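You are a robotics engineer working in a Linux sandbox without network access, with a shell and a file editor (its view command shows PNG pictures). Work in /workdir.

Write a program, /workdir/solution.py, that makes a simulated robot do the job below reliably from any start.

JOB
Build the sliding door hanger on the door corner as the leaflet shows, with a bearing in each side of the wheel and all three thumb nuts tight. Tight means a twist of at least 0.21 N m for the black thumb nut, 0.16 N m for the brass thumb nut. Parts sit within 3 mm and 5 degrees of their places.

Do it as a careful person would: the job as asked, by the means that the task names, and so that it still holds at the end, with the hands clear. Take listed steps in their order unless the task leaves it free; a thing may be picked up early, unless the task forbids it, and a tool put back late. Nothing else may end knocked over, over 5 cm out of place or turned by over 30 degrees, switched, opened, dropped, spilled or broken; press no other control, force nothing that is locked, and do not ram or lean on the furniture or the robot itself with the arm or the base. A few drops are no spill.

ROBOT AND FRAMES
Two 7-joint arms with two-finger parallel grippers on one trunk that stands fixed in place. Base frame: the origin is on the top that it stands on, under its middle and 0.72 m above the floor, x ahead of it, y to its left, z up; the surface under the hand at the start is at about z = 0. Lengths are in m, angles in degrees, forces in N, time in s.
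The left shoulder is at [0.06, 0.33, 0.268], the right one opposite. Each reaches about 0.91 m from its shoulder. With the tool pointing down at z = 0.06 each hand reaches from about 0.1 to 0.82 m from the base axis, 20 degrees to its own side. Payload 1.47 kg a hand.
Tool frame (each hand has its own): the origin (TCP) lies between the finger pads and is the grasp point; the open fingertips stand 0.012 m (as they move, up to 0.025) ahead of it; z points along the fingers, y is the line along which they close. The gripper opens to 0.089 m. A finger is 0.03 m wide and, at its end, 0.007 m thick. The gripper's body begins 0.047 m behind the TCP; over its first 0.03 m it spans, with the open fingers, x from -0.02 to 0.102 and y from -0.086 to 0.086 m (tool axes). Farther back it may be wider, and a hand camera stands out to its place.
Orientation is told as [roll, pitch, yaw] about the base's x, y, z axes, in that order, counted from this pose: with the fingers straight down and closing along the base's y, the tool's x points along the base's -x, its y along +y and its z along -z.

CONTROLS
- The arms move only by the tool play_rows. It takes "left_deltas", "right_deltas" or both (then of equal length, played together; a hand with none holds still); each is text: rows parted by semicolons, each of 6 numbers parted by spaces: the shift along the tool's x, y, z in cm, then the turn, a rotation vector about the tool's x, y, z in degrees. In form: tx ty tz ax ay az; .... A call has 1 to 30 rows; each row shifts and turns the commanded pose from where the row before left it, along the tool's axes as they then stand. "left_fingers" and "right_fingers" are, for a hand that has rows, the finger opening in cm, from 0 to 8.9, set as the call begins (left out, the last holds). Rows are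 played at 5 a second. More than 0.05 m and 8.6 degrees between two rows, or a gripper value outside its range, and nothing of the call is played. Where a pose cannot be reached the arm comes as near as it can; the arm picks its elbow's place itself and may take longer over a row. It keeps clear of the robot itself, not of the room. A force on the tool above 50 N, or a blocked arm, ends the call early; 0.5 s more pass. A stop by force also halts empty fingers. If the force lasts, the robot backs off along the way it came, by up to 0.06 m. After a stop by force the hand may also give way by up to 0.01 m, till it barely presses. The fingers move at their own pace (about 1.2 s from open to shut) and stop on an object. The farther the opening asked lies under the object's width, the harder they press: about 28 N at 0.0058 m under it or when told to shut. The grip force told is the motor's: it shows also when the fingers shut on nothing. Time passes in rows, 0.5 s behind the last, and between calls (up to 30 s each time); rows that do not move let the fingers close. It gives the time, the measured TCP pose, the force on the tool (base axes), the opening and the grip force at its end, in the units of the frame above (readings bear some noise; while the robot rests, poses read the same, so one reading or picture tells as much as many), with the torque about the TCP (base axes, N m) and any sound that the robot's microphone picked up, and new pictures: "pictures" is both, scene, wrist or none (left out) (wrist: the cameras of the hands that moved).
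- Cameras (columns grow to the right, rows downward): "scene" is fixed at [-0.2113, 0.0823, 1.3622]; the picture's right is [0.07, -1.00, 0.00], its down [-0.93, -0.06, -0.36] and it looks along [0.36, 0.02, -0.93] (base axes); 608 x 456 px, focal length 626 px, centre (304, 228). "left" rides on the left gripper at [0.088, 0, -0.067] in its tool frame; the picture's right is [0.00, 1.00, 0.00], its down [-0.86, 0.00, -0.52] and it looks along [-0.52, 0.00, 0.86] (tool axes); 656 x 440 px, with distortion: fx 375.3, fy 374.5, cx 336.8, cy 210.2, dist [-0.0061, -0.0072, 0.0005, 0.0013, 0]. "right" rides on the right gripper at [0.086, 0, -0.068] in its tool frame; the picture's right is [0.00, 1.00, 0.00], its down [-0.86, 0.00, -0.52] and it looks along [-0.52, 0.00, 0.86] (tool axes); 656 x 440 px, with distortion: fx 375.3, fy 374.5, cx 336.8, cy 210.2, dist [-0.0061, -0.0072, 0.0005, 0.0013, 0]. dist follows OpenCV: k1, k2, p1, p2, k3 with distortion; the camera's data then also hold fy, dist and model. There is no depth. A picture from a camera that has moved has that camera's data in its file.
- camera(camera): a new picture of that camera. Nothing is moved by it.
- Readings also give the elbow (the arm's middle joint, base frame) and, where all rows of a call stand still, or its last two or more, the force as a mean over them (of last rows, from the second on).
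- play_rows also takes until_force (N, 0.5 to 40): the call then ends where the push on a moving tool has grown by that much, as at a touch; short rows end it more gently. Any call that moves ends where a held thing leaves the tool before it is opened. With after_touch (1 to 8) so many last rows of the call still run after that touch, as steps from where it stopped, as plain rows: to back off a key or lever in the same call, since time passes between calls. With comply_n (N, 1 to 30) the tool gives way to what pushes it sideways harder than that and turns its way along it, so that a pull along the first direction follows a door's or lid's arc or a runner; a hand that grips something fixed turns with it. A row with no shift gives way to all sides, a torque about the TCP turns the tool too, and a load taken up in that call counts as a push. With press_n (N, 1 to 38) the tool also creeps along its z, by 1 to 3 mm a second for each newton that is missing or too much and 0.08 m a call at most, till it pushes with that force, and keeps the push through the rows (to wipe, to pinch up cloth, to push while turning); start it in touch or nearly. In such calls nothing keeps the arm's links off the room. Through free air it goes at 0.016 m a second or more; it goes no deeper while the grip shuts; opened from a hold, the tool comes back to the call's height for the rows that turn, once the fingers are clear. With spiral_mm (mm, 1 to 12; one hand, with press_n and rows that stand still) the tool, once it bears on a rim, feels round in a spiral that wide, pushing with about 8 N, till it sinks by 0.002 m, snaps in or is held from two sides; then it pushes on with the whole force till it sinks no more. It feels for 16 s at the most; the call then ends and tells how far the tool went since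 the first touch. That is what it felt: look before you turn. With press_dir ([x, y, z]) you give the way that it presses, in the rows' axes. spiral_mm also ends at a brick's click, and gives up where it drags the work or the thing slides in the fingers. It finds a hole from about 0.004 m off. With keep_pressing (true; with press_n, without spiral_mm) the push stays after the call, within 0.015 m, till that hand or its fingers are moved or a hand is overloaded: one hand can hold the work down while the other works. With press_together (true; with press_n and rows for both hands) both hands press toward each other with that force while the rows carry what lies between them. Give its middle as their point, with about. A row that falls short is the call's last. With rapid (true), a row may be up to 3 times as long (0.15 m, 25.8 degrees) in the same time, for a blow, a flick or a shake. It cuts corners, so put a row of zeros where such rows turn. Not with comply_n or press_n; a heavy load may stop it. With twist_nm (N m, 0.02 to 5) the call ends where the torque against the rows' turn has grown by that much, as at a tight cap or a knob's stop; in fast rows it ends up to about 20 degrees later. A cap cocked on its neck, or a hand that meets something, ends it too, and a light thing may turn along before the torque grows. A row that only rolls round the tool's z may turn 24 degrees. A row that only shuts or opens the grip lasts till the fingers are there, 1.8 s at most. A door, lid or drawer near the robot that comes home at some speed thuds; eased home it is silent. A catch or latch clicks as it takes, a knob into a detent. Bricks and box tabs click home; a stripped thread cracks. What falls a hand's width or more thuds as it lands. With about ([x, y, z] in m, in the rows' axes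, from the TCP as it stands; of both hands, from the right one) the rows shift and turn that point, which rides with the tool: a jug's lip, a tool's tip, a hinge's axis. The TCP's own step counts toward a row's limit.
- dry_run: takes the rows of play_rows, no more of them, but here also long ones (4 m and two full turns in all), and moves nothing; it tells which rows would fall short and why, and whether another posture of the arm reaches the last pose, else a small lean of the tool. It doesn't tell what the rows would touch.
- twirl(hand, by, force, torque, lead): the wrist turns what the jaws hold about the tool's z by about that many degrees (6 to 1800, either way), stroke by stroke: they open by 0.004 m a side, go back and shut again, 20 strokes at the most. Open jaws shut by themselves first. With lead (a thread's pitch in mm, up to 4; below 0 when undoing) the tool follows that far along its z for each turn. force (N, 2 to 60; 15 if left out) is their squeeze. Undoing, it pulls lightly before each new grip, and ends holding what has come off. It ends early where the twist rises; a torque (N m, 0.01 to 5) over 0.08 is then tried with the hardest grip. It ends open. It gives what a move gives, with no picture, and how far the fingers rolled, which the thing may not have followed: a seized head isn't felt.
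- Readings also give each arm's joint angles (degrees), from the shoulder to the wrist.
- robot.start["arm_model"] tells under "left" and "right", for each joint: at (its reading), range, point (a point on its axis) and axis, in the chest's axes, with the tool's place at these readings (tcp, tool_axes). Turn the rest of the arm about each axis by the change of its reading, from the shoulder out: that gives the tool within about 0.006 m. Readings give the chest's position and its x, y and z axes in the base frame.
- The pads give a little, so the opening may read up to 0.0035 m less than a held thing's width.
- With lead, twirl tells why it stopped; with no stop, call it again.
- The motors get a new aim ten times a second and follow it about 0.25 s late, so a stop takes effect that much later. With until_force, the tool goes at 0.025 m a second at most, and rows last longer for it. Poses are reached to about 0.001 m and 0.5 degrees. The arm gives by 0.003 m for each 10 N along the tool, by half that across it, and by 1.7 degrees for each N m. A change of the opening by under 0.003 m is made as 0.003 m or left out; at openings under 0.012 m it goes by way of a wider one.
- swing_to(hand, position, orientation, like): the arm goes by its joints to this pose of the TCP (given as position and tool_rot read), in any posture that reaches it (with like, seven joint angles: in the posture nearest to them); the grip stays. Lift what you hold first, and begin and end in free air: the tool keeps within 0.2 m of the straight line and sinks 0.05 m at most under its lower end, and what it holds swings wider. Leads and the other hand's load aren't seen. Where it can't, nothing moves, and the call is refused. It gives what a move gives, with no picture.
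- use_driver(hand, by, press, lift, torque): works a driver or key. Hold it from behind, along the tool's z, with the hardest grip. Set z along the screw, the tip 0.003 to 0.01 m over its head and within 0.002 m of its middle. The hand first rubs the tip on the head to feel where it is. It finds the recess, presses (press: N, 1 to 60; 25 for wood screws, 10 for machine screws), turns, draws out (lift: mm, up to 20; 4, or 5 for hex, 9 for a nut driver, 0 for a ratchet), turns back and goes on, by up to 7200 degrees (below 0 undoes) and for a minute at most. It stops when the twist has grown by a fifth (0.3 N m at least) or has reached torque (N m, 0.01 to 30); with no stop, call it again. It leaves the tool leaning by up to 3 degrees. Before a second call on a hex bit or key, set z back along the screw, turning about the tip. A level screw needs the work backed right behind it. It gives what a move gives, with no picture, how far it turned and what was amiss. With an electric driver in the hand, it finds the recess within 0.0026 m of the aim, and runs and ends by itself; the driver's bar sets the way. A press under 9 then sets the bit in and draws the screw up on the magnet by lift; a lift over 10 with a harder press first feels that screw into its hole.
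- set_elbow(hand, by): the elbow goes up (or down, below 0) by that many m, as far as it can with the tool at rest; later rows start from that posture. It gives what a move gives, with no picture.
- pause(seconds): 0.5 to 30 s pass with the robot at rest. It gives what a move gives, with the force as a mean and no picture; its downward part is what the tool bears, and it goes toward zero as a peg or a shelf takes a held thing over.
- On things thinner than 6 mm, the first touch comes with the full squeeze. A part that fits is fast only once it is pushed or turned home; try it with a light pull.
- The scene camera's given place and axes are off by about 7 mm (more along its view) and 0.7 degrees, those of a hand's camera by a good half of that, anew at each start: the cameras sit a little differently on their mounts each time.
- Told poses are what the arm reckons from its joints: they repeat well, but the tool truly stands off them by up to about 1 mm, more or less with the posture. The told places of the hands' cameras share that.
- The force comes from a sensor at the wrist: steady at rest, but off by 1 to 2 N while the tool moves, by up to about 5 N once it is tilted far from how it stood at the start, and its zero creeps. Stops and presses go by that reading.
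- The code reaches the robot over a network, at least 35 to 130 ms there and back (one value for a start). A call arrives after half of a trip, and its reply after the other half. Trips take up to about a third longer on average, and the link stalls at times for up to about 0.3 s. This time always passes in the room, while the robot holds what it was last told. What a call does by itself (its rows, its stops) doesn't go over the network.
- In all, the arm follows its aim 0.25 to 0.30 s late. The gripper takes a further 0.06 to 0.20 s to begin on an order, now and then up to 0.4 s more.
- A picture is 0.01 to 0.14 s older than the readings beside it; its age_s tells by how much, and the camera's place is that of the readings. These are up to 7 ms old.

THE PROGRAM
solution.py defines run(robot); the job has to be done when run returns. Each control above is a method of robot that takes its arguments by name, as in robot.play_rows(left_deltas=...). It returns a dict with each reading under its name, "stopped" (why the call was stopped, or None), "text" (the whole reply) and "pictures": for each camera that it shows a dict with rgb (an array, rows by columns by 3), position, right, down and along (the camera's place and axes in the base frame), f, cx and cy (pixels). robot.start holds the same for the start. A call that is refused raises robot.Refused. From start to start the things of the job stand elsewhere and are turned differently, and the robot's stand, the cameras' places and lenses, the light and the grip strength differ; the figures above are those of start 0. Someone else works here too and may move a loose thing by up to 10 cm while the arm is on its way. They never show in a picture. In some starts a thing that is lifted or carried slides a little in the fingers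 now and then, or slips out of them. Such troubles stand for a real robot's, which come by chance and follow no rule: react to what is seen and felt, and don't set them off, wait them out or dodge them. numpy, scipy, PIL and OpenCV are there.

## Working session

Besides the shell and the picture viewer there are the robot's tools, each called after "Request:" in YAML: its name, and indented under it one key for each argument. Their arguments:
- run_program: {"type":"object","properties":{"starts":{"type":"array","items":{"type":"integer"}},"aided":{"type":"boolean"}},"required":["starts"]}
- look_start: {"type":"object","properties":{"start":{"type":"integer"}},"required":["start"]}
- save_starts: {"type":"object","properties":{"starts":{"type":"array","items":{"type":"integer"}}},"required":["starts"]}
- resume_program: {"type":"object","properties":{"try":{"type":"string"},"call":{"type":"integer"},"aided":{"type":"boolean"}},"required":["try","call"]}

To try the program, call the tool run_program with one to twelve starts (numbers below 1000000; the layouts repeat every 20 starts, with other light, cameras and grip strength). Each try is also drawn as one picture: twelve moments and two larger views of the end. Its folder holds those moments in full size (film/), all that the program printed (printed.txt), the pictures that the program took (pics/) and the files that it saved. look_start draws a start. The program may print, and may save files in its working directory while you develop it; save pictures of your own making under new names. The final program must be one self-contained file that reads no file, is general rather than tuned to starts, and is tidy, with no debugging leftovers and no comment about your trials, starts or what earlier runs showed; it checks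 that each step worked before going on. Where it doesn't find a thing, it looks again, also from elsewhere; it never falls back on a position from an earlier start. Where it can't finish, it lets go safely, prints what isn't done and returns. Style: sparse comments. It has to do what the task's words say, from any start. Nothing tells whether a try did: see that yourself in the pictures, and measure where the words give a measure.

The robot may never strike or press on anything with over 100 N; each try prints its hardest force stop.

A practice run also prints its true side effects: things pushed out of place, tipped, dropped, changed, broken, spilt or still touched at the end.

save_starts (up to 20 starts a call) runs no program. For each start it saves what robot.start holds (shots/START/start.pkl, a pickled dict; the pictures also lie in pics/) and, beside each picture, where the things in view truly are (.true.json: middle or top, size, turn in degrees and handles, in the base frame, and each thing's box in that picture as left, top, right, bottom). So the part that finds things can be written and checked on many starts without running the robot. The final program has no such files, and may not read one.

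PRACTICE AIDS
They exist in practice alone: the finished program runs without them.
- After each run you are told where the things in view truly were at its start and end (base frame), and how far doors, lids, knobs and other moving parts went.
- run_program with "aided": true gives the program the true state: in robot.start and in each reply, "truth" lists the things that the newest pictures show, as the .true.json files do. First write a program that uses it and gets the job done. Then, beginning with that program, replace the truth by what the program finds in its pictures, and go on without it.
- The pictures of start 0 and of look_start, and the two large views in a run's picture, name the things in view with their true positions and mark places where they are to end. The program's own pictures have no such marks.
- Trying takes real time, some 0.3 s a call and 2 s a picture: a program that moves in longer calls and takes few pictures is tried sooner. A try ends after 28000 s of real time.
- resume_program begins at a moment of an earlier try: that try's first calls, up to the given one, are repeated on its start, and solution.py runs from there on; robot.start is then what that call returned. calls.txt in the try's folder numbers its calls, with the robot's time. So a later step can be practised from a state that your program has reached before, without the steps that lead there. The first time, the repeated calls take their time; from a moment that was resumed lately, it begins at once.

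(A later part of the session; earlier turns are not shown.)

```bash
cd /workdir; cat src/30_find.py src/40_arm.py
```

```text
# ---- Finding the things

SURE, CLEAR, DOUBTFUL = 0.55, 0.46, 0.33


def best(guesses, count):
    return sorted(guesses, key=lambda guess: -guess[0])[:count]


def learn_cast(views):
    """Take the table top as neutral."""
    grid = Map(0.1, 0.62, -0.62, 0.62, 0.01).xy.reshape(-1, 2)
    samples = []
    for view in views:
        pixels = view.project(np.c_[grid, np.zeros(len(grid))])
        seen = (view.sample(view.usable, pixels, False) > 0) & (view.sample(view.image, pixels)[:, 1] > 80)
        samples.append(view.sample(np.dstack(view.chroma()), pixels)[seen])
    samples = np.vstack(samples)
    views[0].eye.cast += np.median(samples[samples.sum(1) < np.median(samples.sum(1))], axis=0)


def find_fixture(views):
    """A rough pose of the fixture: of the wooden patches of its size, the one that shows its edges best."""
    table, (x0, x1, y0, y1) = Map(cell=0.004), BOARD
    bars = table.find_bars(table.blend(views, "wood", 0.025), ((x1 - x0) / 2, (y1 - y0) / 2), 0.016, range(-40, 41, 2))
    guesses = [scan(views, FIXTURE_EDGES, middle @ level(0, 0, 0, yaw) @ level(-(x0 + x1) / 2, -(y0 + y1) / 2, 0),
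                    lattice(0.016, 0.004), 4.0) for middle in bars for yaw in (-4, -2, 0, 2, 4)]
    return max(guesses, key=lambda guess: guess[0])[1]


def calibrate(views, fixture):
    """Fit the fixture and this camera's seat together."""
    for view in views:
        view.fixture = fixture
    return fit(views, FIXTURE_EDGES, fixture, [0.01, 0.01, 0, 0, 0, 0.03], (14, 12, 10, 8, 6, 5, 4, 3, 2, 2, 1.5),
               eye_slack=[0.004, 0.004, 0.008] + [0.008] * 3 + [0.004])


def find_leaflet(views, fixture):
    rows, whole = leaflet_edges(rows_only=True), leaflet_edges()
    near = fixture.at[0] + BOARD[1]
    guesses = [scan(views, rows, level(near + 0.15, y, 0, yaw), lattice(0.145, 0.003, 0.1, 0.1))
               for y in (-0.2, 0.0, 0.2) for yaw in np.arange(-21, 22, 1.5)]
    guesses = [scan(views, whole, pose, lattice(0.004, 0.002, 0.2, 0.002) @ pose.axes.T) for _, pose in best(guesses, 6)]
    pose = fit(views, whole, max(guesses, key=lambda guess: guess[0])[1], [0.01, 0.01, 0, 0, 0, 0.03])
    return pose, support(views, whole, pose)[0]


def leaflet_corners(leaflet):
    slope = np.tan(np.radians(LEAFLET_LEAN))
    return leaflet([(x, y, z) for y in (-LEAFLET_HALF, LEAFLET_HALF)
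                    for x, z in ((-0.004, 0), (LEAFLET_DEPTH, 0), (LEAFLET_TOP * slope, LEAFLET_TOP))])


@dataclass(eq=False)
class Part:
    kind: Kind
    pose: Pose
    score: float

    @property
    def floor(self):
        """The height of what it rests on."""
        low = self.pose(self.kind.edges[:, :3])[:, 2].min()
        if self.kind is STRAP:
            low = self.pose.at[2] - STRAP.height / 2 - STRAP.radius * abs(self.pose.axes[2, 0])
        tops = (0.0, TRAY_TOP, BOARD_TOP, PANEL_TOP, DOOR_TOP, DOOR_TOP + STRAP.height)
        top = max(top for top in tops if top < max(0.0, low) + (0.002 if self.pose.tilt < 8 else 0.004))
        return top if low < top + 0.0015 else low

    def turned_over(self):
        """The pose in which a nut's head shows the same outline, with the collar on the other side."""
        offset = (self.kind.height - self.kind.rim) * (self.pose.tilt > 8)
        return self.pose @ Pose(UP * offset, turn("x", 180))

    def covers(self, points, margin):
        if self.kind is STRAP:
            return within(self.pose.inverse()(points), (-0.02, 0.02, -0.1225, 0.1225), margin)
        radius = 0.01 + 0.025 * (self.pose.tilt > 20) if self.kind is BOLT else self.kind.radius
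        return np.linalg.norm((points - self.pose.at)[..., :2], axis=-1) < radius + margin

    def rules_out(self, other):
        """Whether the other claims the same place; a clearly seen part may lie on or under the strap."""
        stacked = (self.kind is STRAP) != (other.kind is STRAP) and other.score > CLEAR
        return self.covers(other.pose.at, 0.004) and not stacked


def facing(view, pose):
    """How many pixels a millimetre on the top face spans at the least; below 0 if the underside shows."""
    sight_line = view.camera.at - pose.at
    return 0.001 * view.lens[0, 0] * (sight_line @ pose.axes[:, 2]) / (sight_line @ sight_line)


def outline(view, kind, pose, grow):
    """Points round the part's outline as this view sees it, moved outward by grow."""
    if kind is STRAP:
        return pose(path(box(-0.02 - grow, 0.02 + grow, -0.1225 - grow, 0.1225 + grow), 0.0, 0.02)[:, :3])
    if kind is BOLT:
        return pose(UP * np.linspace(-0.027, 0.027, 19)[:, None])
    if kind is BEARING:
        return pose(ring(0.0092 if grow < 0 else 0.014, np.sign(facing(view, pose)) * kind.height / 2)[:, :3])
    points, outward = pose(kind.edges[:, :3]), ring(1.0, 0.0)[:, :3]
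    return points[np.argmax(view.project(points) @ outward[:, :2].T, axis=0)] + grow * outward @ view.camera.axes.T


def colour_share(views, colour, kind, pose, grow, if_unseen=0.0):
    total, count = 2.0 * 255 * if_unseen, 2.0
    for view in views:
        spots = outline(view, kind, pose, grow)
        pixels = view.project(spots)
        seen = (view.sample(view.usable, pixels, False) > 0) & ~view.behind_fixture(spots)
        weight = np.clip(4 * abs(facing(view, pose)) - 2, 0, 1) if kind is BEARING else 1.0
        shares = view.sample(view.colour(colour), pixels)
        if colour == "black" and grow > 0:  # a shadow is dark too, but less so than the part
            own = view.sample(view.image, view.project(outline(view, kind, pose, -grow)))
            shares = shares * (view.sample(view.image, pixels).mean(1) < 1.8 * np.median(own))
        total += weight * shares[seen].sum()
        count += weight * seen.sum()
    return total / 255 / count


def colour_match(views, kind, pose):
    """How well the part's colour fills its outline and ends there."""
    if kind.colour == "steel":
        steel, black = (colour_share(views, colour, kind, pose, -0.002) for colour in ("steel", "black"))
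        red = colour_share(views, "red", kind, pose, -0.001)
        return min(1.0, 4 * steel) * min(1.0, (3 if kind is BOLT else 2) * (1 - black)) * (1 - red) ** 2
    full = 0.8 if pose.tilt < 50 else 0.6
    inside = min(1.0, colour_share(views, kind.colour, kind, pose, -0.006 if kind is STRAP else -0.002, 0.45) / full)
    if kind is STRAP or (kind.colour == "black" and pose.at[2] > 0.031):  # up there it may lie on something black
        return inside
    return inside * (1 - colour_share(views, kind.colour, kind, pose, 0.003)) ** 2


def settle(views, kind, pose, slack, reaches=(2.5, 2, 1.5), frame=np.eye(3)):
    pose = fit(views, kind.edges, pose, slack, reaches, frame)
    return Part(kind, pose, support(views, kind.edges, pose)[0])


def weighed(views, part):
    """The part with its score lowered for a wrong colour, for being only partly in view or a mere straight edge."""
    model, pose = part.kind.edges, part.pose
    counts = np.array([(support([view], model, pose)[1], len(view.visible(model, pose)[0])) for view in views])
    in_view = min(1.0, counts[:, 0].sum() / 70) * min(1.0, (counts[:, 0] / (0.8 * counts[:, 1] + 1)).max()) ** 2
    curved = 1.0 if part.kind in (BOLT, STRAP) else min(1.0, roundness(views, model, pose) / 0.3)
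    return Part(part.kind, pose, part.score * in_view * curved * colour_match(views, part.kind, pose))


def surest(parts):
    """Of the parts that claim the same place, the surest."""
    kept = []
    for part in sorted(parts, key=lambda part: -part.score):
        if part.score > DOUBTFUL and not any(other.rules_out(part) for other in kept):
            kept.append(part)
    return kept


def floors(kind, point, fixture):
    """The heights on which a part may stand at this place."""
    local = fixture.inverse()(point)
    heights = [] if within(local, BOARD, -0.012) else list(kind.stands_on)
    if within(local, BOARD, 0.008) and not within(local, DOOR, -0.012):
        heights.append(BOARD_TOP)
    if within(local, DOOR, 0.012):
        heights += [PANEL_TOP, DOOR_TOP]
    if within(local, (0, 0, POSTS[0], POSTS[-1]), STRAP.radius + 0.012):
        heights.append(DOOR_TOP + STRAP.height)
    if 0.012 < np.hypot(*local[:2]) < WHEEL.radius + 0.005:
        heights.append(WHEEL_TOP)
    return heights


def best_views(views, point, count):
    def worth(view):
        seen = view.sample(view.usable, view.project(point + lattice(0.015, 0.015)), False).mean()
        return seen * (1 - view.behind_fixture(point[None])[0]) / np.linalg.norm(view.camera.at - point)
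    return [view for view in sorted(views, key=worth, reverse=True)[:count] if worth(view) > 0]


def blobs(views, colour, table):
    """Places where something compact shows this colour."""
    found = []
    for z in (0.008, 0.023, 0.058):
        image = table.blend(views, colour, z)
        for radius in {"black": (0.014, 0.029), "brass": (0.015,)}.get(colour, (0.011,)):
            distance = np.linalg.norm(table.kernel(radius + 0.014), axis=2)
            inside, around = distance <= radius, (distance > radius + 0.004) & (distance < radius + 0.014)
            score = cv2.filter2D(image, -1, (inside / inside.sum() - around / around.sum()).astype(np.float32))
            peaks = table.peaks(score, 0.01) & (score > {"red": 0.015, "steel": 0.12}.get(colour, 0.25))
            found += [(value, np.r_[xy, z]) for value, xy in zip(score[peaks], table.xy[peaks])]
    kept = []
    for _, point in sorted(found, key=lambda item: -item[0]):
        if all(np.linalg.norm(point[:2] - other[:2]) > 0.014 for other in kept):
            kept.append(point)
    return kept


def standing(views, kind, point, fixture):
    step = 0.0006 + 0.003 * min(np.linalg.norm(view.camera.at - point) for view in views)
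    turns = [turn("z", yaw) for yaw in ((0, 20, 40) if kind is BOLT else (0,))] + [turn("x", 180)] * (kind in NUTS)
    guesses = [scan(views, kind.edges, Pose(np.r_[point[:2], floor + kind.height / 2], axes), lattice(0.016, step))
               for floor in floors(kind, point, fixture) for axes in turns]
    pose = max(guesses, key=lambda guess: guess[0])[1]
    flat = settle(views, kind, pose, [0.003, 0.003, 0.0005, 0, 0, 0.3 if kind is BOLT else 0])
    if flat.score < 0.4:
        return flat
    leaning = settle(views, kind, flat.pose, [0.003] * 3 + [0.2, 0.2, 0], (4, 4, 3, 2.5, 2, 1.5))
    return leaning if leaning.pose.tilt > 8 and leaning.score > flat.score + 0.08 else flat


def tipped(views, kind, point, fixture):
    """The part lying, leaning or on top of something: a coarse search over all attitudes, then a fine one."""
    tilts = (0, 16, 94) if kind is BOLT else (0, 15, 30, 45, 65, 90) + (115, 135, 155, 180) * (kind in NUTS)
    step, reach = (10, 0.03) if kind is BOLT else (30, 0.012)
    heights = floors(kind, point, fixture)

    def guess(tilt, floor, heading):
        axes = turn("zyz", (30, tilt, heading))
        pose = Pose(np.r_[point[:2], floor - (kind.edges[:, :3] @ axes[2]).min()], axes)
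        return scan(views[:3], kind.edges, pose, lattice(reach, 0.003), 2.5)
    guesses = []
    for tilt in tilts:
        rests = (product({min(heights), max(heights)}, range(0, 360, step)) if tilt % 180
                 else product(np.arange(0.005, 0.07, 0.004), [0]))
        guesses += best([guess(tilt, *rest) for rest in rests], 4 if tilt in (90, 94) else 1)
    parts, nearby = [], np.vstack([lattice(0.004, 0.001) + UP * rise for rise in (-0.002, 0, 0.002)])
    for _, rough in guesses:
        fine = [scan(views, kind.edges, Pose(rough.at, turn("z", share * step) @ rough.axes), nearby)
                for share in (-0.4, -0.2, 0, 0.2, 0.4)]
        pose = max(fine, key=lambda guess: guess[0])[1]
        parts.append(settle(views, kind, pose, [0.003] * 3 + [0.2] * 3, (4, 3, 2.5, 2, 1.5)))
    return max(parts, key=lambda part: part.score)


def sight(view, part):
    """The part as one close view shows it, near where it is thought to be."""
    kind, lean = part.kind, 0.05 if part.pose.tilt > 8 else 0.0
    if kind is STRAP:
        return settle([view], kind, part.pose, [0.003, 0.003, 0.0005, 0.01, 0.01, 0.03], (6, 4, 2.5, 1.5, 1.5))

    def best_of(poses):
        guesses = [scan([view], kind.edges, pose, lattice(0.005, 0.0004)) for pose in poses]
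        slack = [0.002, 0.002, 0.0003, lean, lean, 0.1 if kind is BOLT else lean]
        return settle([view], kind, max(guesses, key=lambda guess: guess[0])[1], slack)
    seen = best_of([part.pose @ level(0, 0, 0, yaw) for yaw in (range(-25, 35, 5) if kind is BOLT else (0,))])
    other = best_of([part.turned_over()]) if kind in NUTS else seen
    return other if other.score > seen.score + 0.06 else seen


def in_hand(view, held):
    """The held part's pose in the tool's frame; it may have sunk along the pads or turned between them."""
    kind, tool = held.kind, view.tool
    pose, roll = tool @ held.pose, 0.05 if kind is BOLT else 0.001

    def refit(guess, across, along, turned):
        return settle([view], kind, guess, [across, 0.0001, along, 0, turned, roll], (3, 2.5, 2, 1.5), tool.axes)
    sunk = scan([view], kind.edges, pose, -UP * np.arange(0, 0.02, 0.0003)[:, None])[1]
    seen = refit(pose, 0.0005, 0.0001, 0.002)
    for other in (refit(sunk, 0.0002, 0.001, 0.002), refit(pose, 0.001, 0.0005, 0.1)):
        if other.score > 1.25 * seen.score + 0.05:
            seen = other
    return Part(kind, tool.inverse() @ seen.pose, seen.score)


def on_post(view, kind, expected):
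    """The part at its place, scored by its outer rims alone, since the post would pass for its bore."""
    pose, rims = fit([view], kind.edges, expected, [0.0005, 0.0005, 0.002, 0, 0, 0], (5, 3, 2, 1.5)), kind.edges
    if kind not in (BOLT, STRAP):
        rims = rims[np.hypot(rims[:, 0], rims[:, 1]) > 0.7 * kind.radius]
    face = pose(ring(0.0092 if kind is BEARING else 0.0075, kind.height / 2)[:, :3])
    red = view.sample(view.colour("red"), view.project(face)).mean() / 255
    coloured = {BEARING: red > 0.3, SPACER: red < 0.05}.get(kind, True)  # the spacer hides the bearing's red seal
    return Part(kind, pose, coloured * support([view], rims, pose)[0])


def stands_upright(view, bolt):
    """Whether the upper end of the axle bolt shows where it belongs."""
    shank = BOLT.edges[BOLT.edges[:, 2] > 0.012]
    return support([view], shank, fit([view], shank, bolt, [0.0005] * 3 + [0] * 3, (3, 2, 1.5)))[0] > 0.36


def find_strap(views, table):
    parts = []
    for floor in (REST_TOP, DOOR_TOP):
        middle = table.find_bars(table.blend(views, "black", floor + 0.003), (0.02, 0.1225), 0.012, range(0, 180, 3))[0]
        near = best_views(views, middle.at + UP * floor, 6)
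        for flip in (0, 180) if near else ():
            pose = middle @ level(0, 0, floor + STRAP.height / 2, flip)
            part = settle(near, STRAP, pose, [0.005, 0.005, 0.005, 0.05, 0.05, 0.1], (9, 7, 5, 3, 2, 1.5))
            middle_hole = support(near, STRAP.edges[-32:-16], part.pose)[0]
            parts.append(weighed(near, Part(STRAP, part.pose, part.score * (0.8 + 0.2 * middle_hole))))
    return sorted(parts, key=lambda part: -part.score)[:1]


def find_parts(views, table, fixture, wanted, tipped_kind=None):
    """All that looks like a part of the wanted kinds, the surest first; one kind may also be sought tipped over."""
    parts = find_strap(views, table) if STRAP in wanted else []
    for colour in ("black", "brass", "red", "steel"):
        kinds = [kind for kind in KINDS if kind in wanted and kind.colour == colour and kind is not STRAP]
        points = [point for point in blobs(views, colour, table) if within(fixture.inverse()(point), BENCH)]
        if tipped_kind in kinds and tipped_kind.colour == "black" and STRAP not in wanted:
            points[:0] = [fixture([0, along, 0.06]) for along in np.arange(0, 0.22, 0.024)]  # black on the black strap
        for point in points[:40]:
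            if near := best_views(views, point, 5):
                found = [weighed(near, standing(near, kind, point, fixture)) for kind in kinds]
                if tipped_kind in kinds and all(part.score < SURE for part in found):
                    found.append(weighed(near, tipped(near, tipped_kind, point, fixture)))
                parts += found
    return surest(parts)


# ---- The arms


class Setback(Exception):
    """Something went wrong that another try may mend."""


def hand_pose(at, yaw, lean=0.0):
    return Pose(np.array(at, float), turn("yz", (lean, yaw)) @ FINGERS_DOWN)


class Arm:
    def __init__(self, robot, side, readings):
        self.robot, self.side, self.readings = robot, side, readings
        self.sign = 1 if side == "left" else -1
        self.bias = np.zeros(3)
        self.fixture, self.fell_short = None, False
        self.sightings = []
        picture = robot.camera(camera=side)["pictures"][side]
        self.eye = Eye(self.pose.inverse() @ told_place(picture))

    def read(self, name):
        return np.array(self.readings[f"{self.side}_{name}"])

    @property
    def pose(self):
        return Pose(self.read("position") + self.bias, turn("xyz", self.read("tool_rot")) @ FINGERS_DOWN)

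    @property
    def opening(self):
        return float(self.read("opening"))

    @property
    def is_contorted(self):
        *_, forearm_roll, wrist_bend, _ = self.read("joint angles")
        return self.fell_short or abs(forearm_roll) > 70 or wrist_bend < 0

    def holds(self, kind):
        return self.read("finger_force") > 8 and -0.0045 < self.opening - 2 * kind.radius < 0.0025

    def look(self):
        picture = self.robot.camera(camera=self.side)["pictures"][self.side]
        view = View(picture, self.eye, self.opening, self.fixture)
        DEV.picture(self, view, picture)  #D
        self.sightings.append((self.pose.shifted(-self.bias), view.told))
        return view

    def learn_mount(self):
        """Tell the constant offset of the position reading from the camera's place on the tool."""
        terms = np.vstack([np.c_[tool.axes, np.eye(3)[:, :2]] for tool, _ in self.sightings])
        offsets = np.concatenate([camera.at - tool.at for tool, camera in self.sightings])
        solution = np.linalg.lstsq(terms, offsets, rcond=None)[0]
        axes = Rotation.from_matrix([tool.axes.T @ camera.axes for tool, camera in self.sightings]).mean()
        self.eye.mount, self.bias = Pose(solution[:3], axes.as_matrix()), np.r_[solution[3:], 0]

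    def command(self, control, **arguments):
        """Run a control and tell why it stopped early, if it did."""
        try:
            reply = getattr(self.robot, control)(**arguments)
        except self.robot.Refused as refusal:
            raise Setback(f"{control} was refused: {refusal}") from refusal
        self.readings.update(reply)
        DEV.command(self, control, arguments, reply)  #D
        return reply["stopped"]

    def rows(self, poses):
        steps = [before.inverse() @ after for before, after in zip([self.pose] + poses, poses)]
        rows = [np.r_[100 * step.at, Rotation.from_matrix(step.axes).as_rotvec(degrees=True)] for step in steps]
        return {f"{self.side}_deltas": ";".join(" ".join(f"{value:.4f}" for value in row) for row in rows)}

    def play(self, poses, opening=None, **options):
        if opening is not None:
            options[f"{self.side}_fingers"] = 100 * float(np.clip(opening, 0, 0.089))
        for first in range(0, len(poses), 30):
            stopped = self.command("play_rows", **self.rows(poses[first:first + 30]), **options)
            if stopped:
                return stopped
        return None

    def set_fingers(self, opening):
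        return self.play([self.pose] * 2, opening)

    def polar(self, pose):
        """Reach, azimuth and height about the shoulder; roll, lean and the wrist's turn from that azimuth."""
        offset = pose.at - SHOULDER[self.side]
        roll, lean, yaw = Rotation.from_matrix(pose.axes @ FINGERS_DOWN).as_euler("xyz", degrees=True)
        azimuth = bearing_of(offset)
        return np.array([np.hypot(*offset[:2]), azimuth, pose.at[2], roll, lean, (yaw - azimuth) % 360])

    def from_polar(self, reach, azimuth, z, roll, lean, wrist):
        return Pose(SHOULDER[self.side] * [1, 1, 0] + turn("z", azimuth) @ [reach, 0, z],
                    turn("xyz", (roll, lean, wrist + azimuth)) @ FINGERS_DOWN)

    def arc(self, start, end):
        """Poses that swing round the shoulder and keep the wrist within its range."""
        a, b = self.polar(start), self.polar(end)
        change = b - a
        length = np.linalg.norm([change[0], np.radians(change[1]) * max(a[0], b[0]), change[2]])
        angle = abs(change[1] + change[5]) + np.hypot(change[3], change[4])
        count = int(max(length / 0.04, angle / 7.5)) + 1
        return [self.from_polar(*(a + change * (k + 1) / count)) for k in range(count)]

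    @staticmethod
    def line(start, end, step=0.03, angle_step=7.5):
        rotation = Rotation.from_matrix(end.axes @ start.axes.T).as_rotvec()
        shift = end.at - start.at
        count = int(max(np.linalg.norm(shift) / step, np.degrees(np.linalg.norm(rotation)) / angle_step)) + 1
        return [Pose(start.at + shift * k / count, spin(rotation * k / count) @ start.axes)
                for k in range(1, count + 1)]

    def may_reach(self, pose):
        return (0.15 < self.wrist_distance(pose) < 0.63 and 16 < self.polar(pose)[5] < 344
                and self.from_other_shoulder(pose) > 0.19)

    def wrist_distance(self, pose):
        to_shoulder = SHOULDER[self.side] - pose([0, 0, -0.247])
        sideways = to_shoulder - pose.axes[:, 2] * (to_shoulder @ pose.axes[:, 2])
        return np.linalg.norm(to_shoulder - 0.076 * sideways / np.linalg.norm(sideways))

    def from_other_shoulder(self, pose):
        return np.linalg.norm((pose.at - SHOULDER[self.side] * [1, -1, 1])[:2])

    def reaches(self, poses):
        """Whether a dry run along these poses keeps up with all of them."""
        stride = len(poses) // 29 + 1
        try:
            reply = self.robot.dry_run(**self.rows(poses[::-stride][::-1]))
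        except self.robot.Refused:
            return False
        DEV.log("dry", self.side, poses[-1].at, self.polar(poses[-1])[3:], reply["text"][:110])  #D
        return "would fall short" not in reply["text"]

    def follow(self, poses, opening=None):
        stopped = self.play(poses + poses[-1:], opening)
        if stopped:
            raise Setback(stopped)
        if np.linalg.norm(self.pose.at - poses[-1].at) > 0.008:
            self.fell_short = True
            raise Setback(f"the {self.side} hand fell short of its aim")

    def move(self, target, step=0.03):
        self.follow(self.line(self.pose, target, step))

    def drawn_in(self, pose):
        """The pose, moved toward the shoulder if the arm would be stretched there."""
        inward = (SHOULDER[self.side] - pose.at) * [1, 1, 0]
        return pose.shifted(inward / np.linalg.norm(inward) * max(0.0, self.wrist_distance(pose) - 0.625))

    def rise(self, height):
        """Draw back along the fingers, then straight up to this height."""
        if self.pose.at[2] < height - 0.002:
            back = min(0.05, (height - self.pose.at[2]) / max(0.5, -self.pose.axes[2, 2]))
            clear = self.pose @ level(0, 0, -back)
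            top = self.drawn_in(clear.shifted(UP * (height - clear.at[2])))
            self.follow(self.line(self.pose, clear) + self.line(clear, top))

    def steer(self, target, point):
        """The target for a fine move: it leaves a small lean alone, since the joints stick, and aims a tool point."""
        axes = self.pose.axes
        if axes[:, 2] @ target.axes[:, 2] < np.cos(np.radians(1.0)):
            return target
        axes = turn("z", self.polar(target)[[1, 5]].sum() - self.polar(self.pose)[[1, 5]].sum()) @ axes
        return Pose(target(point) - axes @ point, axes)

    def feel(self, target, force, step=0.001):
        """Move gently until something pushes back; tells whether it did."""
        stopped = self.play(self.line(self.pose, target, step), until_force=force)
        if stopped and "left the tool" in stopped:
            raise Setback(stopped)
        return bool(stopped)

    def slide(self, shift):
        """Press down and move along, bit by bit, until something is in the way; tells how far the tool went."""
        start, count = self.pose, int(np.linalg.norm(shift) / 0.01) + 1
        for _ in range(count):
            stopped = self.play(self.line(self.pose, self.pose.shifted(shift / count), 0.003), press_n=7)
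            if stopped or np.linalg.norm(self.read("force")[:2]) > 12:
                break
        return self.pose.at - start.at

    def ease(self, free_force):
        """Give way until the tool bears no more than it did in free air."""
        for _ in range(5):
            load = self.read("force") - free_force
            if np.linalg.norm(load) < 1.8:
                return
            self.play([self.pose.shifted(np.clip(0.0004 * load, -0.003, 0.003))] * 2)

    def roll_to(self, wrist):
        here = self.polar(self.pose)
        turns = np.linspace(here[5], wrist, int(abs(wrist - here[5]) / 22) + 2)[1:]
        self.follow([self.from_polar(*here[:5], turned) for turned in turns])

    def swing(self, target):
        """Go by the joints into the plain elbow-up posture, where there is a way."""
        _, azimuth, _, roll, lean, wrist = self.polar(target)
        with suppress(Setback):
            self.command("swing_to", hand=self.side, position=list(target.at),
                         orientation=[roll, lean, wrap(wrist + azimuth)],
                         like=[-self.sign * azimuth, 5, 0, 120, 0, 55, self.sign * (wrist - 180)])
        self.fell_short = False

    @property
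    def parking(self):
        return self.from_polar(0.40, self.sign * 35, 0.25, 0, 0, 180)
```

```bash
cd /workdir; cat src/45_plan.py; sed -n 1,330p src/50_job.py
```

```text
# ---- Keeping clear of things

MARGINS = (0.001, 0.002, 0.004, 0.008, 0.016)


def hand_points(opening, width):
    """Points on the underside of the hand, with the space that the fingers sweep as they close to width."""
    def sheet(xs, ys, z):
        return [(x, side * y, z) for x in xs for y in ys for side in (-1, 1)]
    across, tip = np.linspace(-0.015, 0.015, 9), tip_length(width)
    return np.array(sheet(across, np.linspace(width / 2, opening / 2 + 0.007, 5), tip)
                    + sheet(across, [opening / 2 + 0.0105], tip - 0.01)
                    + sheet(across, [opening / 2 + 0.0125], tip - 0.016)
                    + sheet(across, [opening / 2 + 0.014], tip - 0.02)
                    + sheet(across, [opening / 2 + 0.024], tip - 0.045)
                    + sheet(np.linspace(-0.022, 0.022, 6), np.linspace(0, 0.086, 11), -0.04)
                    + sheet(np.linspace(0.03, 0.104, 10), np.linspace(0, 0.05, 7), -0.04)
                    + sheet([-0.024], np.linspace(0, 0.086, 11), -0.06) + sheet([-0.024], [0.06, 0.073, 0.086], -0.08)
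                    + sheet([0.115], np.linspace(0, 0.05, 4), -0.075) + sheet([0.07], [0, 0.05], -0.2)
                    + [point for z in np.arange(-0.07, -0.21, -0.01)
                       for point in sheet([-0.04 + 0.075 * z], np.linspace(0, 0.05, 6), z)])


class Terrain:
    """A height map of all that stands on the table."""

    def __init__(self, fixture, leaflet, wood, parts, bumps):
        self.map = Map()
        self.spots = spots = np.dstack([self.map.xy, np.zeros_like(wood)])
        local = fixture.inverse()(spots)
        layers = [TRAY_TOP * wood, BOARD_TOP * within(local, BOARD)]
        layers += [np.where(within(local, PANEL), PANEL_TOP, DOOR_TOP * within(local, DOOR))]
        layers += [1.0 * (local[..., 0] > WALL), TRAY_TOP * ~within(local, BENCH)]
        layers += [(POST_TOP + 0.001) * (np.hypot(local[..., 0], local[..., 1] - y) < 0.006) for y in POSTS[1:]]
        layers += [(2 * part.pose.at[2] - part.floor) * part.covers(spots, 0.0) for part in parts]
        layers += [bump[2] * (np.linalg.norm(self.map.xy - bump[:2], axis=2) < 0.003) for bump in bumps]
        if leaflet is not None:
            local = leaflet.inverse()(spots)
            slope = np.clip((local[..., 0] + 0.006) / np.tan(np.radians(LEAFLET_LEAN)), 0, LEAFLET_TOP + 0.005)
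            layers.append(slope * within(local, (0, LEAFLET_DEPTH, -LEAFLET_HALF, LEAFLET_HALF), 0.006))
        layers += [0.05 * (np.linalg.norm(self.map.xy - at, axis=2) < PLINTH_RADIUS) for at in PLINTHS]
        self.heights = np.max(layers, axis=0).astype(np.float32)
        self.grown = {}

    def cells(self, points):
        cells = np.round((points[..., :2] - self.map.corner) / self.map.cell).astype(int)
        return tuple(np.moveaxis(np.clip(cells, 0, np.array(self.heights.shape) - 1), -1, 0))

    def headroom(self, points, margin):
        """How far the points stay above whatever lies within margin of them."""
        if margin not in self.grown:
            size = 2 * int(margin / self.map.cell) + 1
            self.grown[margin] = cv2.dilate(self.heights, cv2.getStructuringElement(cv2.MORPH_ELLIPSE, (size, size)))
        return np.min(points[:, 2] - self.grown[margin][self.cells(points)])

    def leeway(self, points):
        """The widest margin that the points keep from everything, 0 if they touch something."""
        return max([0.0] + [margin for margin in MARGINS if self.headroom(points, margin) > -0.0001])

    def room(self, points, height):
        """How far each point lies from whatever rises above this height."""
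        distances = cv2.distanceTransform((self.heights <= height).astype(np.uint8), cv2.DIST_L2, 5)
        return distances[self.cells(points)] * self.map.cell

    def free_spots(self, clearance):
        """Places on the bare table in front of the robot."""
        spots = self.spots[::10, ::10]
        return spots[within(spots, (0.17, 0.50, -0.50, 0.50)) & (self.room(spots, 0.0) > clearance)]

    def way_out(self, part):
        """The shortest free slide that leaves room for the fingers round a part's middle."""
        ways, height = ring(1.0, 0.0)[:, :3] @ turn("z", part.pose.yaw).T, part.floor + 0.003
        slides = np.vstack([ways * reach for reach in (0.01, 0.02, 0.035, 0.05, 0.08, 0.12, 0.16, 0.2)])
        core = part.kind.edges[:, :3] - np.clip(part.kind.edges[:, :3], -0.003, 0.003)
        swept = part.pose(core) + np.linspace(slides / 6, slides, 6)[:, :, None]
        room = np.minimum(self.room(part.pose.at + slides, height), part.kind.radius + 0.025)
        blocked = (self.room(swept, height) == 0).mean((0, 2))
        return slides[np.argmax(room - 0.8 * blocked - 0.04 * np.linalg.norm(slides, axis=1))]


@dataclass
class Grasp:
    """The hand's yaw and lean, how far it holds the part off the pads' middle, and its opening on the way."""
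    yaw: float
    lean: float = 0.0
    shift: float = 0.0
    opening: float = 0.0


def fitting_bite(part, lean, bite):
    """Only the pegs leave room under a part, and leaning fingers need all of a low part's height."""
    if abs(part.floor - PEG_SEAT) < 0.003:
        return bite
    low = part.pose.at[2] - part.floor < 0.01 and part.kind is not STRAP
    return 0.0003 if (lean and low) or part.pose.tilt > 20 else max(bite, 0.0003)


def grasp_pose(part, grasp, bite):
    """The tool's pose with its lowest fingertip corner just above the floor; leaning, it holds near that corner."""
    kind, axes = part.kind, hand_pose((0, 0, 0), grasp.yaw, grasp.lean).axes
    aim = part.pose([0, 0, 0.015 if kind is BOLT and part.pose.tilt < 20 else 0])
    corner_height, slope = part.floor + fitting_bite(part, grasp.lean, bite), max(abs(axes[2, 0]), 1e-6)
    inset = (aim[2] - corner_height) * (0.45 / slope + 0.55 * slope)
    aim = aim + (np.sign(axes[2, 0]) * max(0.0, 0.015 - inset) + grasp.shift) * axes[:, 0]
    corner = aim[2] + tip_length(2 * kind.radius) * axes[2, 2] - 0.015 * slope
    return Pose(aim + axes[:, 2] * (corner_height - corner) / axes[2, 2], axes)


def square_grasps(part):
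    """The grasps in which the fingers close squarely on the part."""
    if part.kind is STRAP:
        yaws = part.pose.yaw + np.array([90, 270]) if abs(part.pose.axes[2, 0]) < 0.2 else ()
        leans = (-8, 8, -13, 13, -18, 18, -23, 23)
    elif part.pose.tilt < 8:
        yaws, leans = range(0, 360, 5), (-8, -15, -20, -25, -30, -34)
    else:
        yaws = bearing_of(part.pose.axes[:, 2]) + np.array([0, 180])
        leans = (-34, -30, -20, -10, 10, 20, 30, 40, 50, 55, 60)
    shifts = (0.0,) if part.kind in (BOLT, STRAP) else (0.0, -0.008, 0.008, -0.0115, 0.0115)
    return ([Grasp(yaw, 0, shift) for yaw in yaws for shift in shifts]
            + [Grasp(yaw, lean) for yaw in yaws[::1 + (len(yaws) > 2)] for lean in leans])


def squared(kind, grip):
    """A part's pose in the tool's frame once the pads have shut on it."""
    pitch, _, yaw = Rotation.from_matrix(grip.axes).as_euler("YXZ", degrees=True)
    return Pose(grip.at * [1, 0, 1], turn("YZ", (pitch, 90 * round(yaw / 90) if kind is STRAP else yaw)))


def righting(kind, axis):
    """The hand's lean that best stands up a part with this axis in the tool's frame, and the tilt that remains."""
    options = []
    for side in (1,) if kind in (BOLT, *NUTS) else (1, -1):
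        wanted = np.degrees(np.arctan2(side * axis[0], -side * axis[2]))
        lean = np.clip(wanted, -34, 60 if kind is BOLT or wanted > 110 else 45)
        if kind is BOLT and abs(wanted - lean) > 10:
            lean = np.clip(wanted - 92 * np.sign(wanted), -34, 45)
        options.append((lean, abs(wanted - lean)))
    return min(options, key=lambda option: option[1])
# ---- The job


@dataclass(eq=False)
class Step:
    """One part's place on the fixture: heights are those of its underside."""
    kind: Kind
    along: float
    seat: float
    bite: float  # how far above the underside the fingertips hold it
    ledge: float = 0.0  # where the fingertips come to rest
    tight: float = 0.0
    pitch_mm: float = 0.0

    @property
    def entry(self):
        return BOARD_TOP if self.kind is BOLT else POST_TOP + 0.001 * (self.along < POSTS[1])

    @property
    def yaws(self):
        return range(0, 360, {BOLT: 60, STRAP: 360}.get(self.kind, 15))

    def accepts(self, held):
        """Whether the part can be mounted as it sits in the fingers."""
        centred = abs(held.pose.at[0]) < 0.003 or not self.tight
        return centred and held.pose.axes[2, 2] < 0 and held.pose.tilt < (26 if self.kind is STRAP else 7)

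    def pose(self, fixture, underside, yaw=0.0):
        return fixture @ level(0, self.along, underside + self.kind.height / 2, yaw)


STEPS = (Step(BOLT, 0.0, POCKET_FLOOR, 0.030),
         Step(BEARING, 0.0, 0.0195, 0.002),
         Step(WHEEL, 0.0, 0.0205, 0.004),
         Step(BEARING, 0.0, 0.035, 0.003, ledge=WHEEL_TOP),
         Step(SPACER, 0.0, 0.043, 0.002),
         Step(STRAP, 0.0975, DOOR_TOP, 0.001),
         Step(BRASS_WASHER, 0.0, 0.058, -0.0025, ledge=0.058),
         *(Step(BLACK_WASHER, y, 0.058, -0.0025, ledge=0.058) for y in POSTS[1:]),
         *(Step(BLACK_NUT, y, 0.061, 0.004, tight=0.21, pitch_mm=1.25) for y in POSTS[1:]),
         Step(BRASS_NUT, 0.0, 0.061, 0.004, tight=0.16, pitch_mm=1.5))

# Stations to look from: x, y toward the arm's own side, and the wrist turns taken there.
ROUND = (45, 135, 225, 315)
SURVEY = ((0.32, 0.42, ROUND), (0.34, 0.11, ROUND[::-1]), (0.47, 0.08, (180,)), (0.23, 0.13, (150, 230)))
WIDE_SURVEY = tuple((x, y, (60, 180, 300)) for x, y in ((0.22, 0.58), (0.48, 0.52), (0.50, 0.28), (0.28, 0.28),
                                                        (0.46, 0.04), (0.22, 0.04)))
SLACKS = ((0.014, 0), (0.007, 10), (0.004, 20))  # how much wider than a part the fingers come down, and at what cost
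LOOKOUT, LOW_TRAVEL, TRIES = 0.30, 0.105, 16

# Offsets at which a part is tried on its post; the camera is least sure along the tool's x.
PECKS = sorted(((0.0007 * (i + j % 2 / 2), 0.0006 * j, 0.0) for i in range(-6, 6) for j in range(-2, 3)),
               key=lambda offset: np.hypot(offset[0], 2.1 * offset[1]))[:36]


class Unfinished(Exception):
    """The job cannot go on."""


class Job:
    def __init__(self, robot):
        readings = dict(robot.start)
        self.arms = [Arm(robot, side, readings) for side in SHOULDER]
        self.arm = self.fixture = self.leaflet = self.wood = self.held = self.last_place = None
        self.loose, self.missed, self.bumps, self.done, self.undone = [], [], [], [], []
        self.at_post, self.searches_left = False, 6

    @property
    def to_fit(self):
        return [step.kind for step in STEPS[len(self.done):]]

    def terrain(self, without=None):
        built = [Part(step.kind, step.pose(self.fixture, step.seat), 1.0) for step in self.done]
        return Terrain(self.fixture, self.leaflet, self.wood, built + [p for p in self.loose if p is not without],
                       self.bumps)

    def body(self, opening):
        """The points of the hand, and of what it holds, that must stay clear of things."""
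        points = hand_points(opening, opening)
        return points if self.held is None else np.vstack([points, self.held.pose(self.held.kind.edges[:, :3])])

    def route(self, target, opening):
        """The lowest way across that clears everything."""
        arm, terrain, body = self.arm, self.terrain(), self.body(opening)
        for height in np.arange(LOW_TRAVEL, LOOKOUT + 0.03, 0.02):
            start, end = (arm.drawn_in(pose.shifted(UP * max(0, height - pose.at[2]))) for pose in (arm.pose, target))
            across = arm.arc(start, end)
            swept = [pose for a, b in zip([start] + across, across) for pose in arm.line(a, b, 0.012)]
            if terrain.headroom(np.vstack([pose(body) for pose in swept]), 0.008) > 0.012:
                break
        return arm.line(arm.pose, start) + across + arm.line(end, target, 0.02)

    def travel(self, target, opening=None):
        self.arm.follow(self.route(target, self.arm.opening if opening is None else opening), opening)

    def park(self):
        """Take the arm aside, into its plain posture."""
        arm = self.arm
        arm.play(self.route(arm.parking, arm.opening) if self.wood is not None else arm.arc(arm.pose, arm.parking))
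        arm.swing(arm.parking)

    def engage(self, arm):
        """Park the other arm, so that this one has the table to itself."""
        if self.arm not in (arm, None):
            self.park()
        self.arm = arm

    # -- Looking

    def look_round(self, at, wrists):
        arm, views = self.arm, []
        first = hand_pose(at, wrists[0] + bearing_of(np.array(at) - SHOULDER[arm.side]))
        if self.wood is None:
            arm.rise(min(at[2], LOOKOUT))
            arm.follow(arm.arc(arm.pose, first))
        else:
            self.travel(first, 0.089)
        for wrist in wrists:
            if views:
                arm.roll_to(wrist)
            views.append(arm.look())
        return views

    def tour(self, stations):
        views = []
        for arm in sorted(self.arms, key=lambda arm: arm is not self.arm):
            self.engage(arm)
            for x, y, wrists in stations:
                views += self.look_round((x, arm.sign * y, LOOKOUT), wrists)
        return views

    def survey(self):
        """Find the fixture, the leaflet and the parts, and calibrate both cameras on the fixture."""
        for arm in self.arms[::-1]:
            arm.swing(arm.from_polar(0.29, arm.sign * 23, 0.32, 0, 0, 90))
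        views = self.tour(SURVEY)
        for arm in self.arms:
            arm.learn_mount()
            learn_cast([view for view in views if view.eye is arm.eye])
        if not self.calibrate(views, find_fixture(views)):
            for arm in self.arms:
                arm.eye.error, arm.eye.zoom = level(0, 0, 0), 1.0
            views += self.tour(WIDE_SURVEY)
            if not self.calibrate(views, find_fixture(views)):
                raise Unfinished("the door corner was not found")
        self.leaflet = find_leaflet(views, self.fixture)[0]
        self.take_stock(views)
        for arm in sorted(self.arms, key=lambda arm: arm is not self.arm):
            self.engage(arm)
            views += self.look_round(self.fixture([0, 0.07, 0.16]), (300, 220, 140, 60))
        self.calibrate(views, self.fixture)
        DEV.survey(self, views)  #D

    def calibrate(self, views, guess):
        fits = []
        for arm in self.arms:
            own = [view for view in views if view.eye is arm.eye]
            fits.append(calibrate(own, guess))
            if support(own, FIXTURE_EDGES, fits[-1])[0] < 0.45:
                return False
        for arm, pose in zip(self.arms, fits):
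            arm.fixture = pose
        self.fixture = level(*(fits[0].at + fits[1].at) / 2, (fits[0].yaw + fits[1].yaw) / 2)
        return True

    def is_loose(self, part):
        """False for what is already on the fixture, for its own screws and studs, and for the robot's plinths."""
        spot = self.fixture.inverse()(part.pose.at)
        taken = {step.along for step in self.done} | set(POSTS[1:])
        return (within(spot, BENCH) and all(np.hypot(*(spot[:2] - screw)) > 0.008 for screw in SCREWS)
                and all(np.hypot(spot[0], spot[1] - y) > 0.01 for y in taken)
                and all(np.hypot(*(part.pose.at[:2] - at)) > PLINTH_RADIUS + 0.003 for at in PLINTHS))

    def take_stock(self, views, near=None, tipped_kind=None):
        """Bring the list of loose parts up to date, near one place or all over the table."""
        for view in views:
            view.mask_fingers(0.003)
            view.mask(leaflet_corners(self.leaflet))
        table = Map() if near is None else Map(near[0] - 0.24, near[0] + 0.24, near[1] - 0.24, near[1] + 0.24)
        found = list(filter(self.is_loose, find_parts(views, table, self.fixture, self.to_fit, tipped_kind)))
        older = [replace(part, score=part.score * (0.9 if np.linalg.norm(part.pose.at - near) < 0.15 else 1.0))
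                 for part in self.loose if near is not None]
        self.loose = surest(found + older)
        table = Map()
        spots = np.dstack([table.xy, np.zeros(table.xy.shape[:2])])
        wood = table.blend(views, "wood", TRAY_TOP) > 0.6
        if near is not None:
            seen = (table.blend(views, "any", TRAY_TOP) > 0.9) & (np.linalg.norm(table.xy - near[:2], axis=2) < 0.15)
            wood = np.where(seen, wood, self.wood)
        self.wood = wood & ~within(self.fixture.inverse()(spots), BOARD, 0.03)
        for part in found:
            self.wood &= ~(part.covers(spots, 0.012) & (part.floor < 0.005 and part.kind.colour in ("brass", "red")))
        DEV.stock(self, found, views, near, tipped_kind)  #D

    def clear_of_leaflet(self, place):
        return np.array([min(place[0], self.fixture.at[0] + 0.18), place[1], 0.0])

    def look_near(self, place):
        arm = min(self.arms, key=lambda arm: np.linalg.norm(place - SHOULDER[arm.side]) - 0.2 * (arm is self.arm))
        self.engage(arm)
        reach, azimuth = arm.polar(hand_pose(self.clear_of_leaflet(place), 0))[:2]
        station = arm.from_polar(np.clip(reach, 0.22, 0.56), np.clip(azimuth, -70, 70), 0.25, 0, 0, 180)
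        return self.look_round(station.at, (80, 180, 280))

    def look_slantwise(self, place):
        """Views from all sides, which also show a part that stands on its edge."""
        arm, terrain, views, place = self.arm, self.terrain(), [], self.clear_of_leaflet(place)
        for wrist in range(315, 44, -45):
            pose = hand_pose(place + UP * 0.16, bearing_of(place - SHOULDER[arm.side]) + wrist) @ level(0.07, 0, 0)
            if (arm.may_reach(pose) and terrain.leeway(pose(self.body(0.089))) >= 0.016
                    and arm.reaches(self.route(pose, 0.089))):
                self.travel(pose, 0.089)
                views.append(arm.look())
        return views

    def known(self, kind, least=CLEAR):
        """The loose parts of this kind, the surest first, but for those that twice proved not to be there."""
        def refuted(part):
            return sum(other.kind is kind and other.covers(part.pose.at, 0.0)
                       and abs(other.pose.axes[:, 2] @ part.pose.axes[:, 2]) > 0.99 for other in self.missed) > 1
        parts = [part for part in self.loose if part.kind is kind and part.score > least and not refuted(part)]
        return sorted(parts, key=lambda part: -part.score)

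    def inspect(self, place, kind):
        """Look over a place, and harder if a part of this kind is still missing."""
        views = self.look_near(place)
        self.take_stock(views, place)
        if len(self.known(kind)) < self.to_fit.count(kind):
            self.take_stock(views + self.look_slantwise(place), place, kind)

    def strays(self):
        """Parts yet to be fitted that have fallen onto the fixture."""
        parts = [part for kind in self.to_fit for part in self.known(kind, SURE)]
        return [part for part in parts if within(self.fixture.inverse()(part.pose.at), BOARD)]

    def locate(self, kind):
        """The part to take next: a stray, or else the likeliest of this kind, for which the search widens."""
        place, self.last_place = self.last_place, None
        if place is not None:
            self.inspect(place, kind)
        for stations in (None, SURVEY, WIDE_SURVEY):
            if stations and self.searches_left and not self.known(kind):
                self.searches_left -= 1
                self.take_stock(self.tour(stations), tipped_kind=kind)
            for part in self.known(kind, DOUBTFUL)[:3]:
                if not self.known(kind):
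                    self.inspect(part.pose.at, kind)
        if not self.known(kind, DOUBTFUL):
            raise Unfinished(f"no {kind.name} was found")
        return (self.strays() + self.known(kind, DOUBTFUL))[0]

    def confirm(self, part):
        """Check from close by that the part is there, and where exactly."""
        view = self.arm.look()
        seen = sight(view, part)
        DEV.fit("confirm", view, seen, part)  #D
        lying_bolt = part.kind is BOLT and part.pose.tilt > 20  # its highlights mislead a single view
        if seen.score < (0.27 if lying_bolt else 0.42):
            self.loose.remove(part)
            self.missed.append(part)
            self.last_place = part.pose.at
            raise Setback("it is not where it was seen")
        if lying_bolt:
            return
        believed, part.pose = part.pose, seen.pose
        if believed.axes[:, 2] @ seen.pose.axes[:, 2] < 0:
            raise Setback("it lies the other way up")

    # -- Picking up and setting down

    def grasps(self, part, step):
        """Cost, arm and grasp for each grasp that fits; roomy and upright ones cost least."""
        kind, terrain, width = part.kind, self.terrain(part), 2 * part.kind.radius
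        tilt_mended = 96 if part.pose.axes[2, 2] < -0.3 else 50
        for grasp in square_grasps(part):
            pose = grasp_pose(part, grasp, step.bite)
            arms = [arm for arm in self.arms if arm.may_reach(pose)]
            if not arms:
                continue
            rooms = [(0.06 / min(0.008, leeway) + extra, width + slack) for slack, extra in SLACKS
                     if (leeway := terrain.leeway(pose(hand_points(width + slack, width))))]
            if not rooms:
                continue
            cost, grasp.opening = min(rooms)
            line_of_sight = np.linspace(pose([0.087, 0, -0.1]), part.pose.at + UP * 0.004, 12)[:-1]
            cost += 30 * (terrain.headroom(line_of_sight, 0.004) < 0) + 400000 * grasp.shift ** 2 + abs(grasp.lean)
            grip = Part(kind, pose.inverse() @ part.pose, 1.0)
            tilt_left = righting(kind, grip.pose.axes[:, 2])[1]
            cost += tilt_left / 2 + 60 * (tilt_left > tilt_mended)
            for arm in arms:
                direct = step.accepts(grip) and any(
                    arm.may_reach(step.pose(self.fixture, step.entry, yaw) @ grip.pose.inverse()) for yaw in step.yaws)
                yield cost + self.strain(arm, pose) + 80 * (not direct), arm, grasp

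    def choose_grasp(self, part, step):
        options, misses = list(self.grasps(part, step)), dict.fromkeys(self.arms, 0)
        while options and sum(misses.values()) < 80:
            option = min(options, key=lambda option: option[0] + 20 * (misses[option[1]] // 5))
            options.remove(option)
            _, arm, grasp = option
            self.engage(arm)
            pose = grasp_pose(part, grasp, step.bite)
            above = pose @ level(0, 0, -0.09)
            if arm.reaches(self.route(above, grasp.opening) + arm.line(above, pose) + [pose.shifted(UP * 0.008)]):
                DEV.log("grasp", part.kind.name, part.pose.at, arm.side, grasp.yaw, grasp.lean, grasp.shift, grasp.opening, "cost", _, list(misses.values()))  #D
                return grasp
            misses[arm] += 1
        if not self.drag_clear(part):
            part.score *= 0.85
            self.park()
        raise Setback("no hand could grip it where it lay")

    def drag_clear(self, part):
        """Press on a part that is hemmed in and slide it into the open; tells whether a hand could get at it."""
        terrain, fingers, top = self.terrain(part), hand_points(0.0, 0.0), 2 * part.pose.at[2] - part.floor
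        slide, options = terrain.way_out(part), []

        def leeway(pose):
            return min(terrain.leeway(pose.shifted(share * slide)(fingers)) for share in np.linspace(0, 1, 5))
        for yaw, shift in product(range(0, 360, 10), (0.0, -0.007, 0.007)):
            pose = hand_pose(np.r_[part.pose.at[:2], top + tip_length(0.0)], yaw) @ level(shift, 0, 0)
            if room := leeway(pose):
                cost = 3000 * abs(shift) + 5000 * abs(pose.axes[:, 0] @ slide) + 0.06 / room
                options += [(cost + self.strain(arm, pose), arm, pose) for arm in self.arms if arm.may_reach(pose)]
        for _, arm, pose in sorted(options, key=lambda option: option[0])[:8]:
            self.engage(arm)
            above = pose.shifted(UP * 0.008)
            if arm.reaches(self.route(above, 0.0) + [pose.shifted(slide)]):
                self.last_place = part.pose.at
                self.travel(above, 0.0)
```

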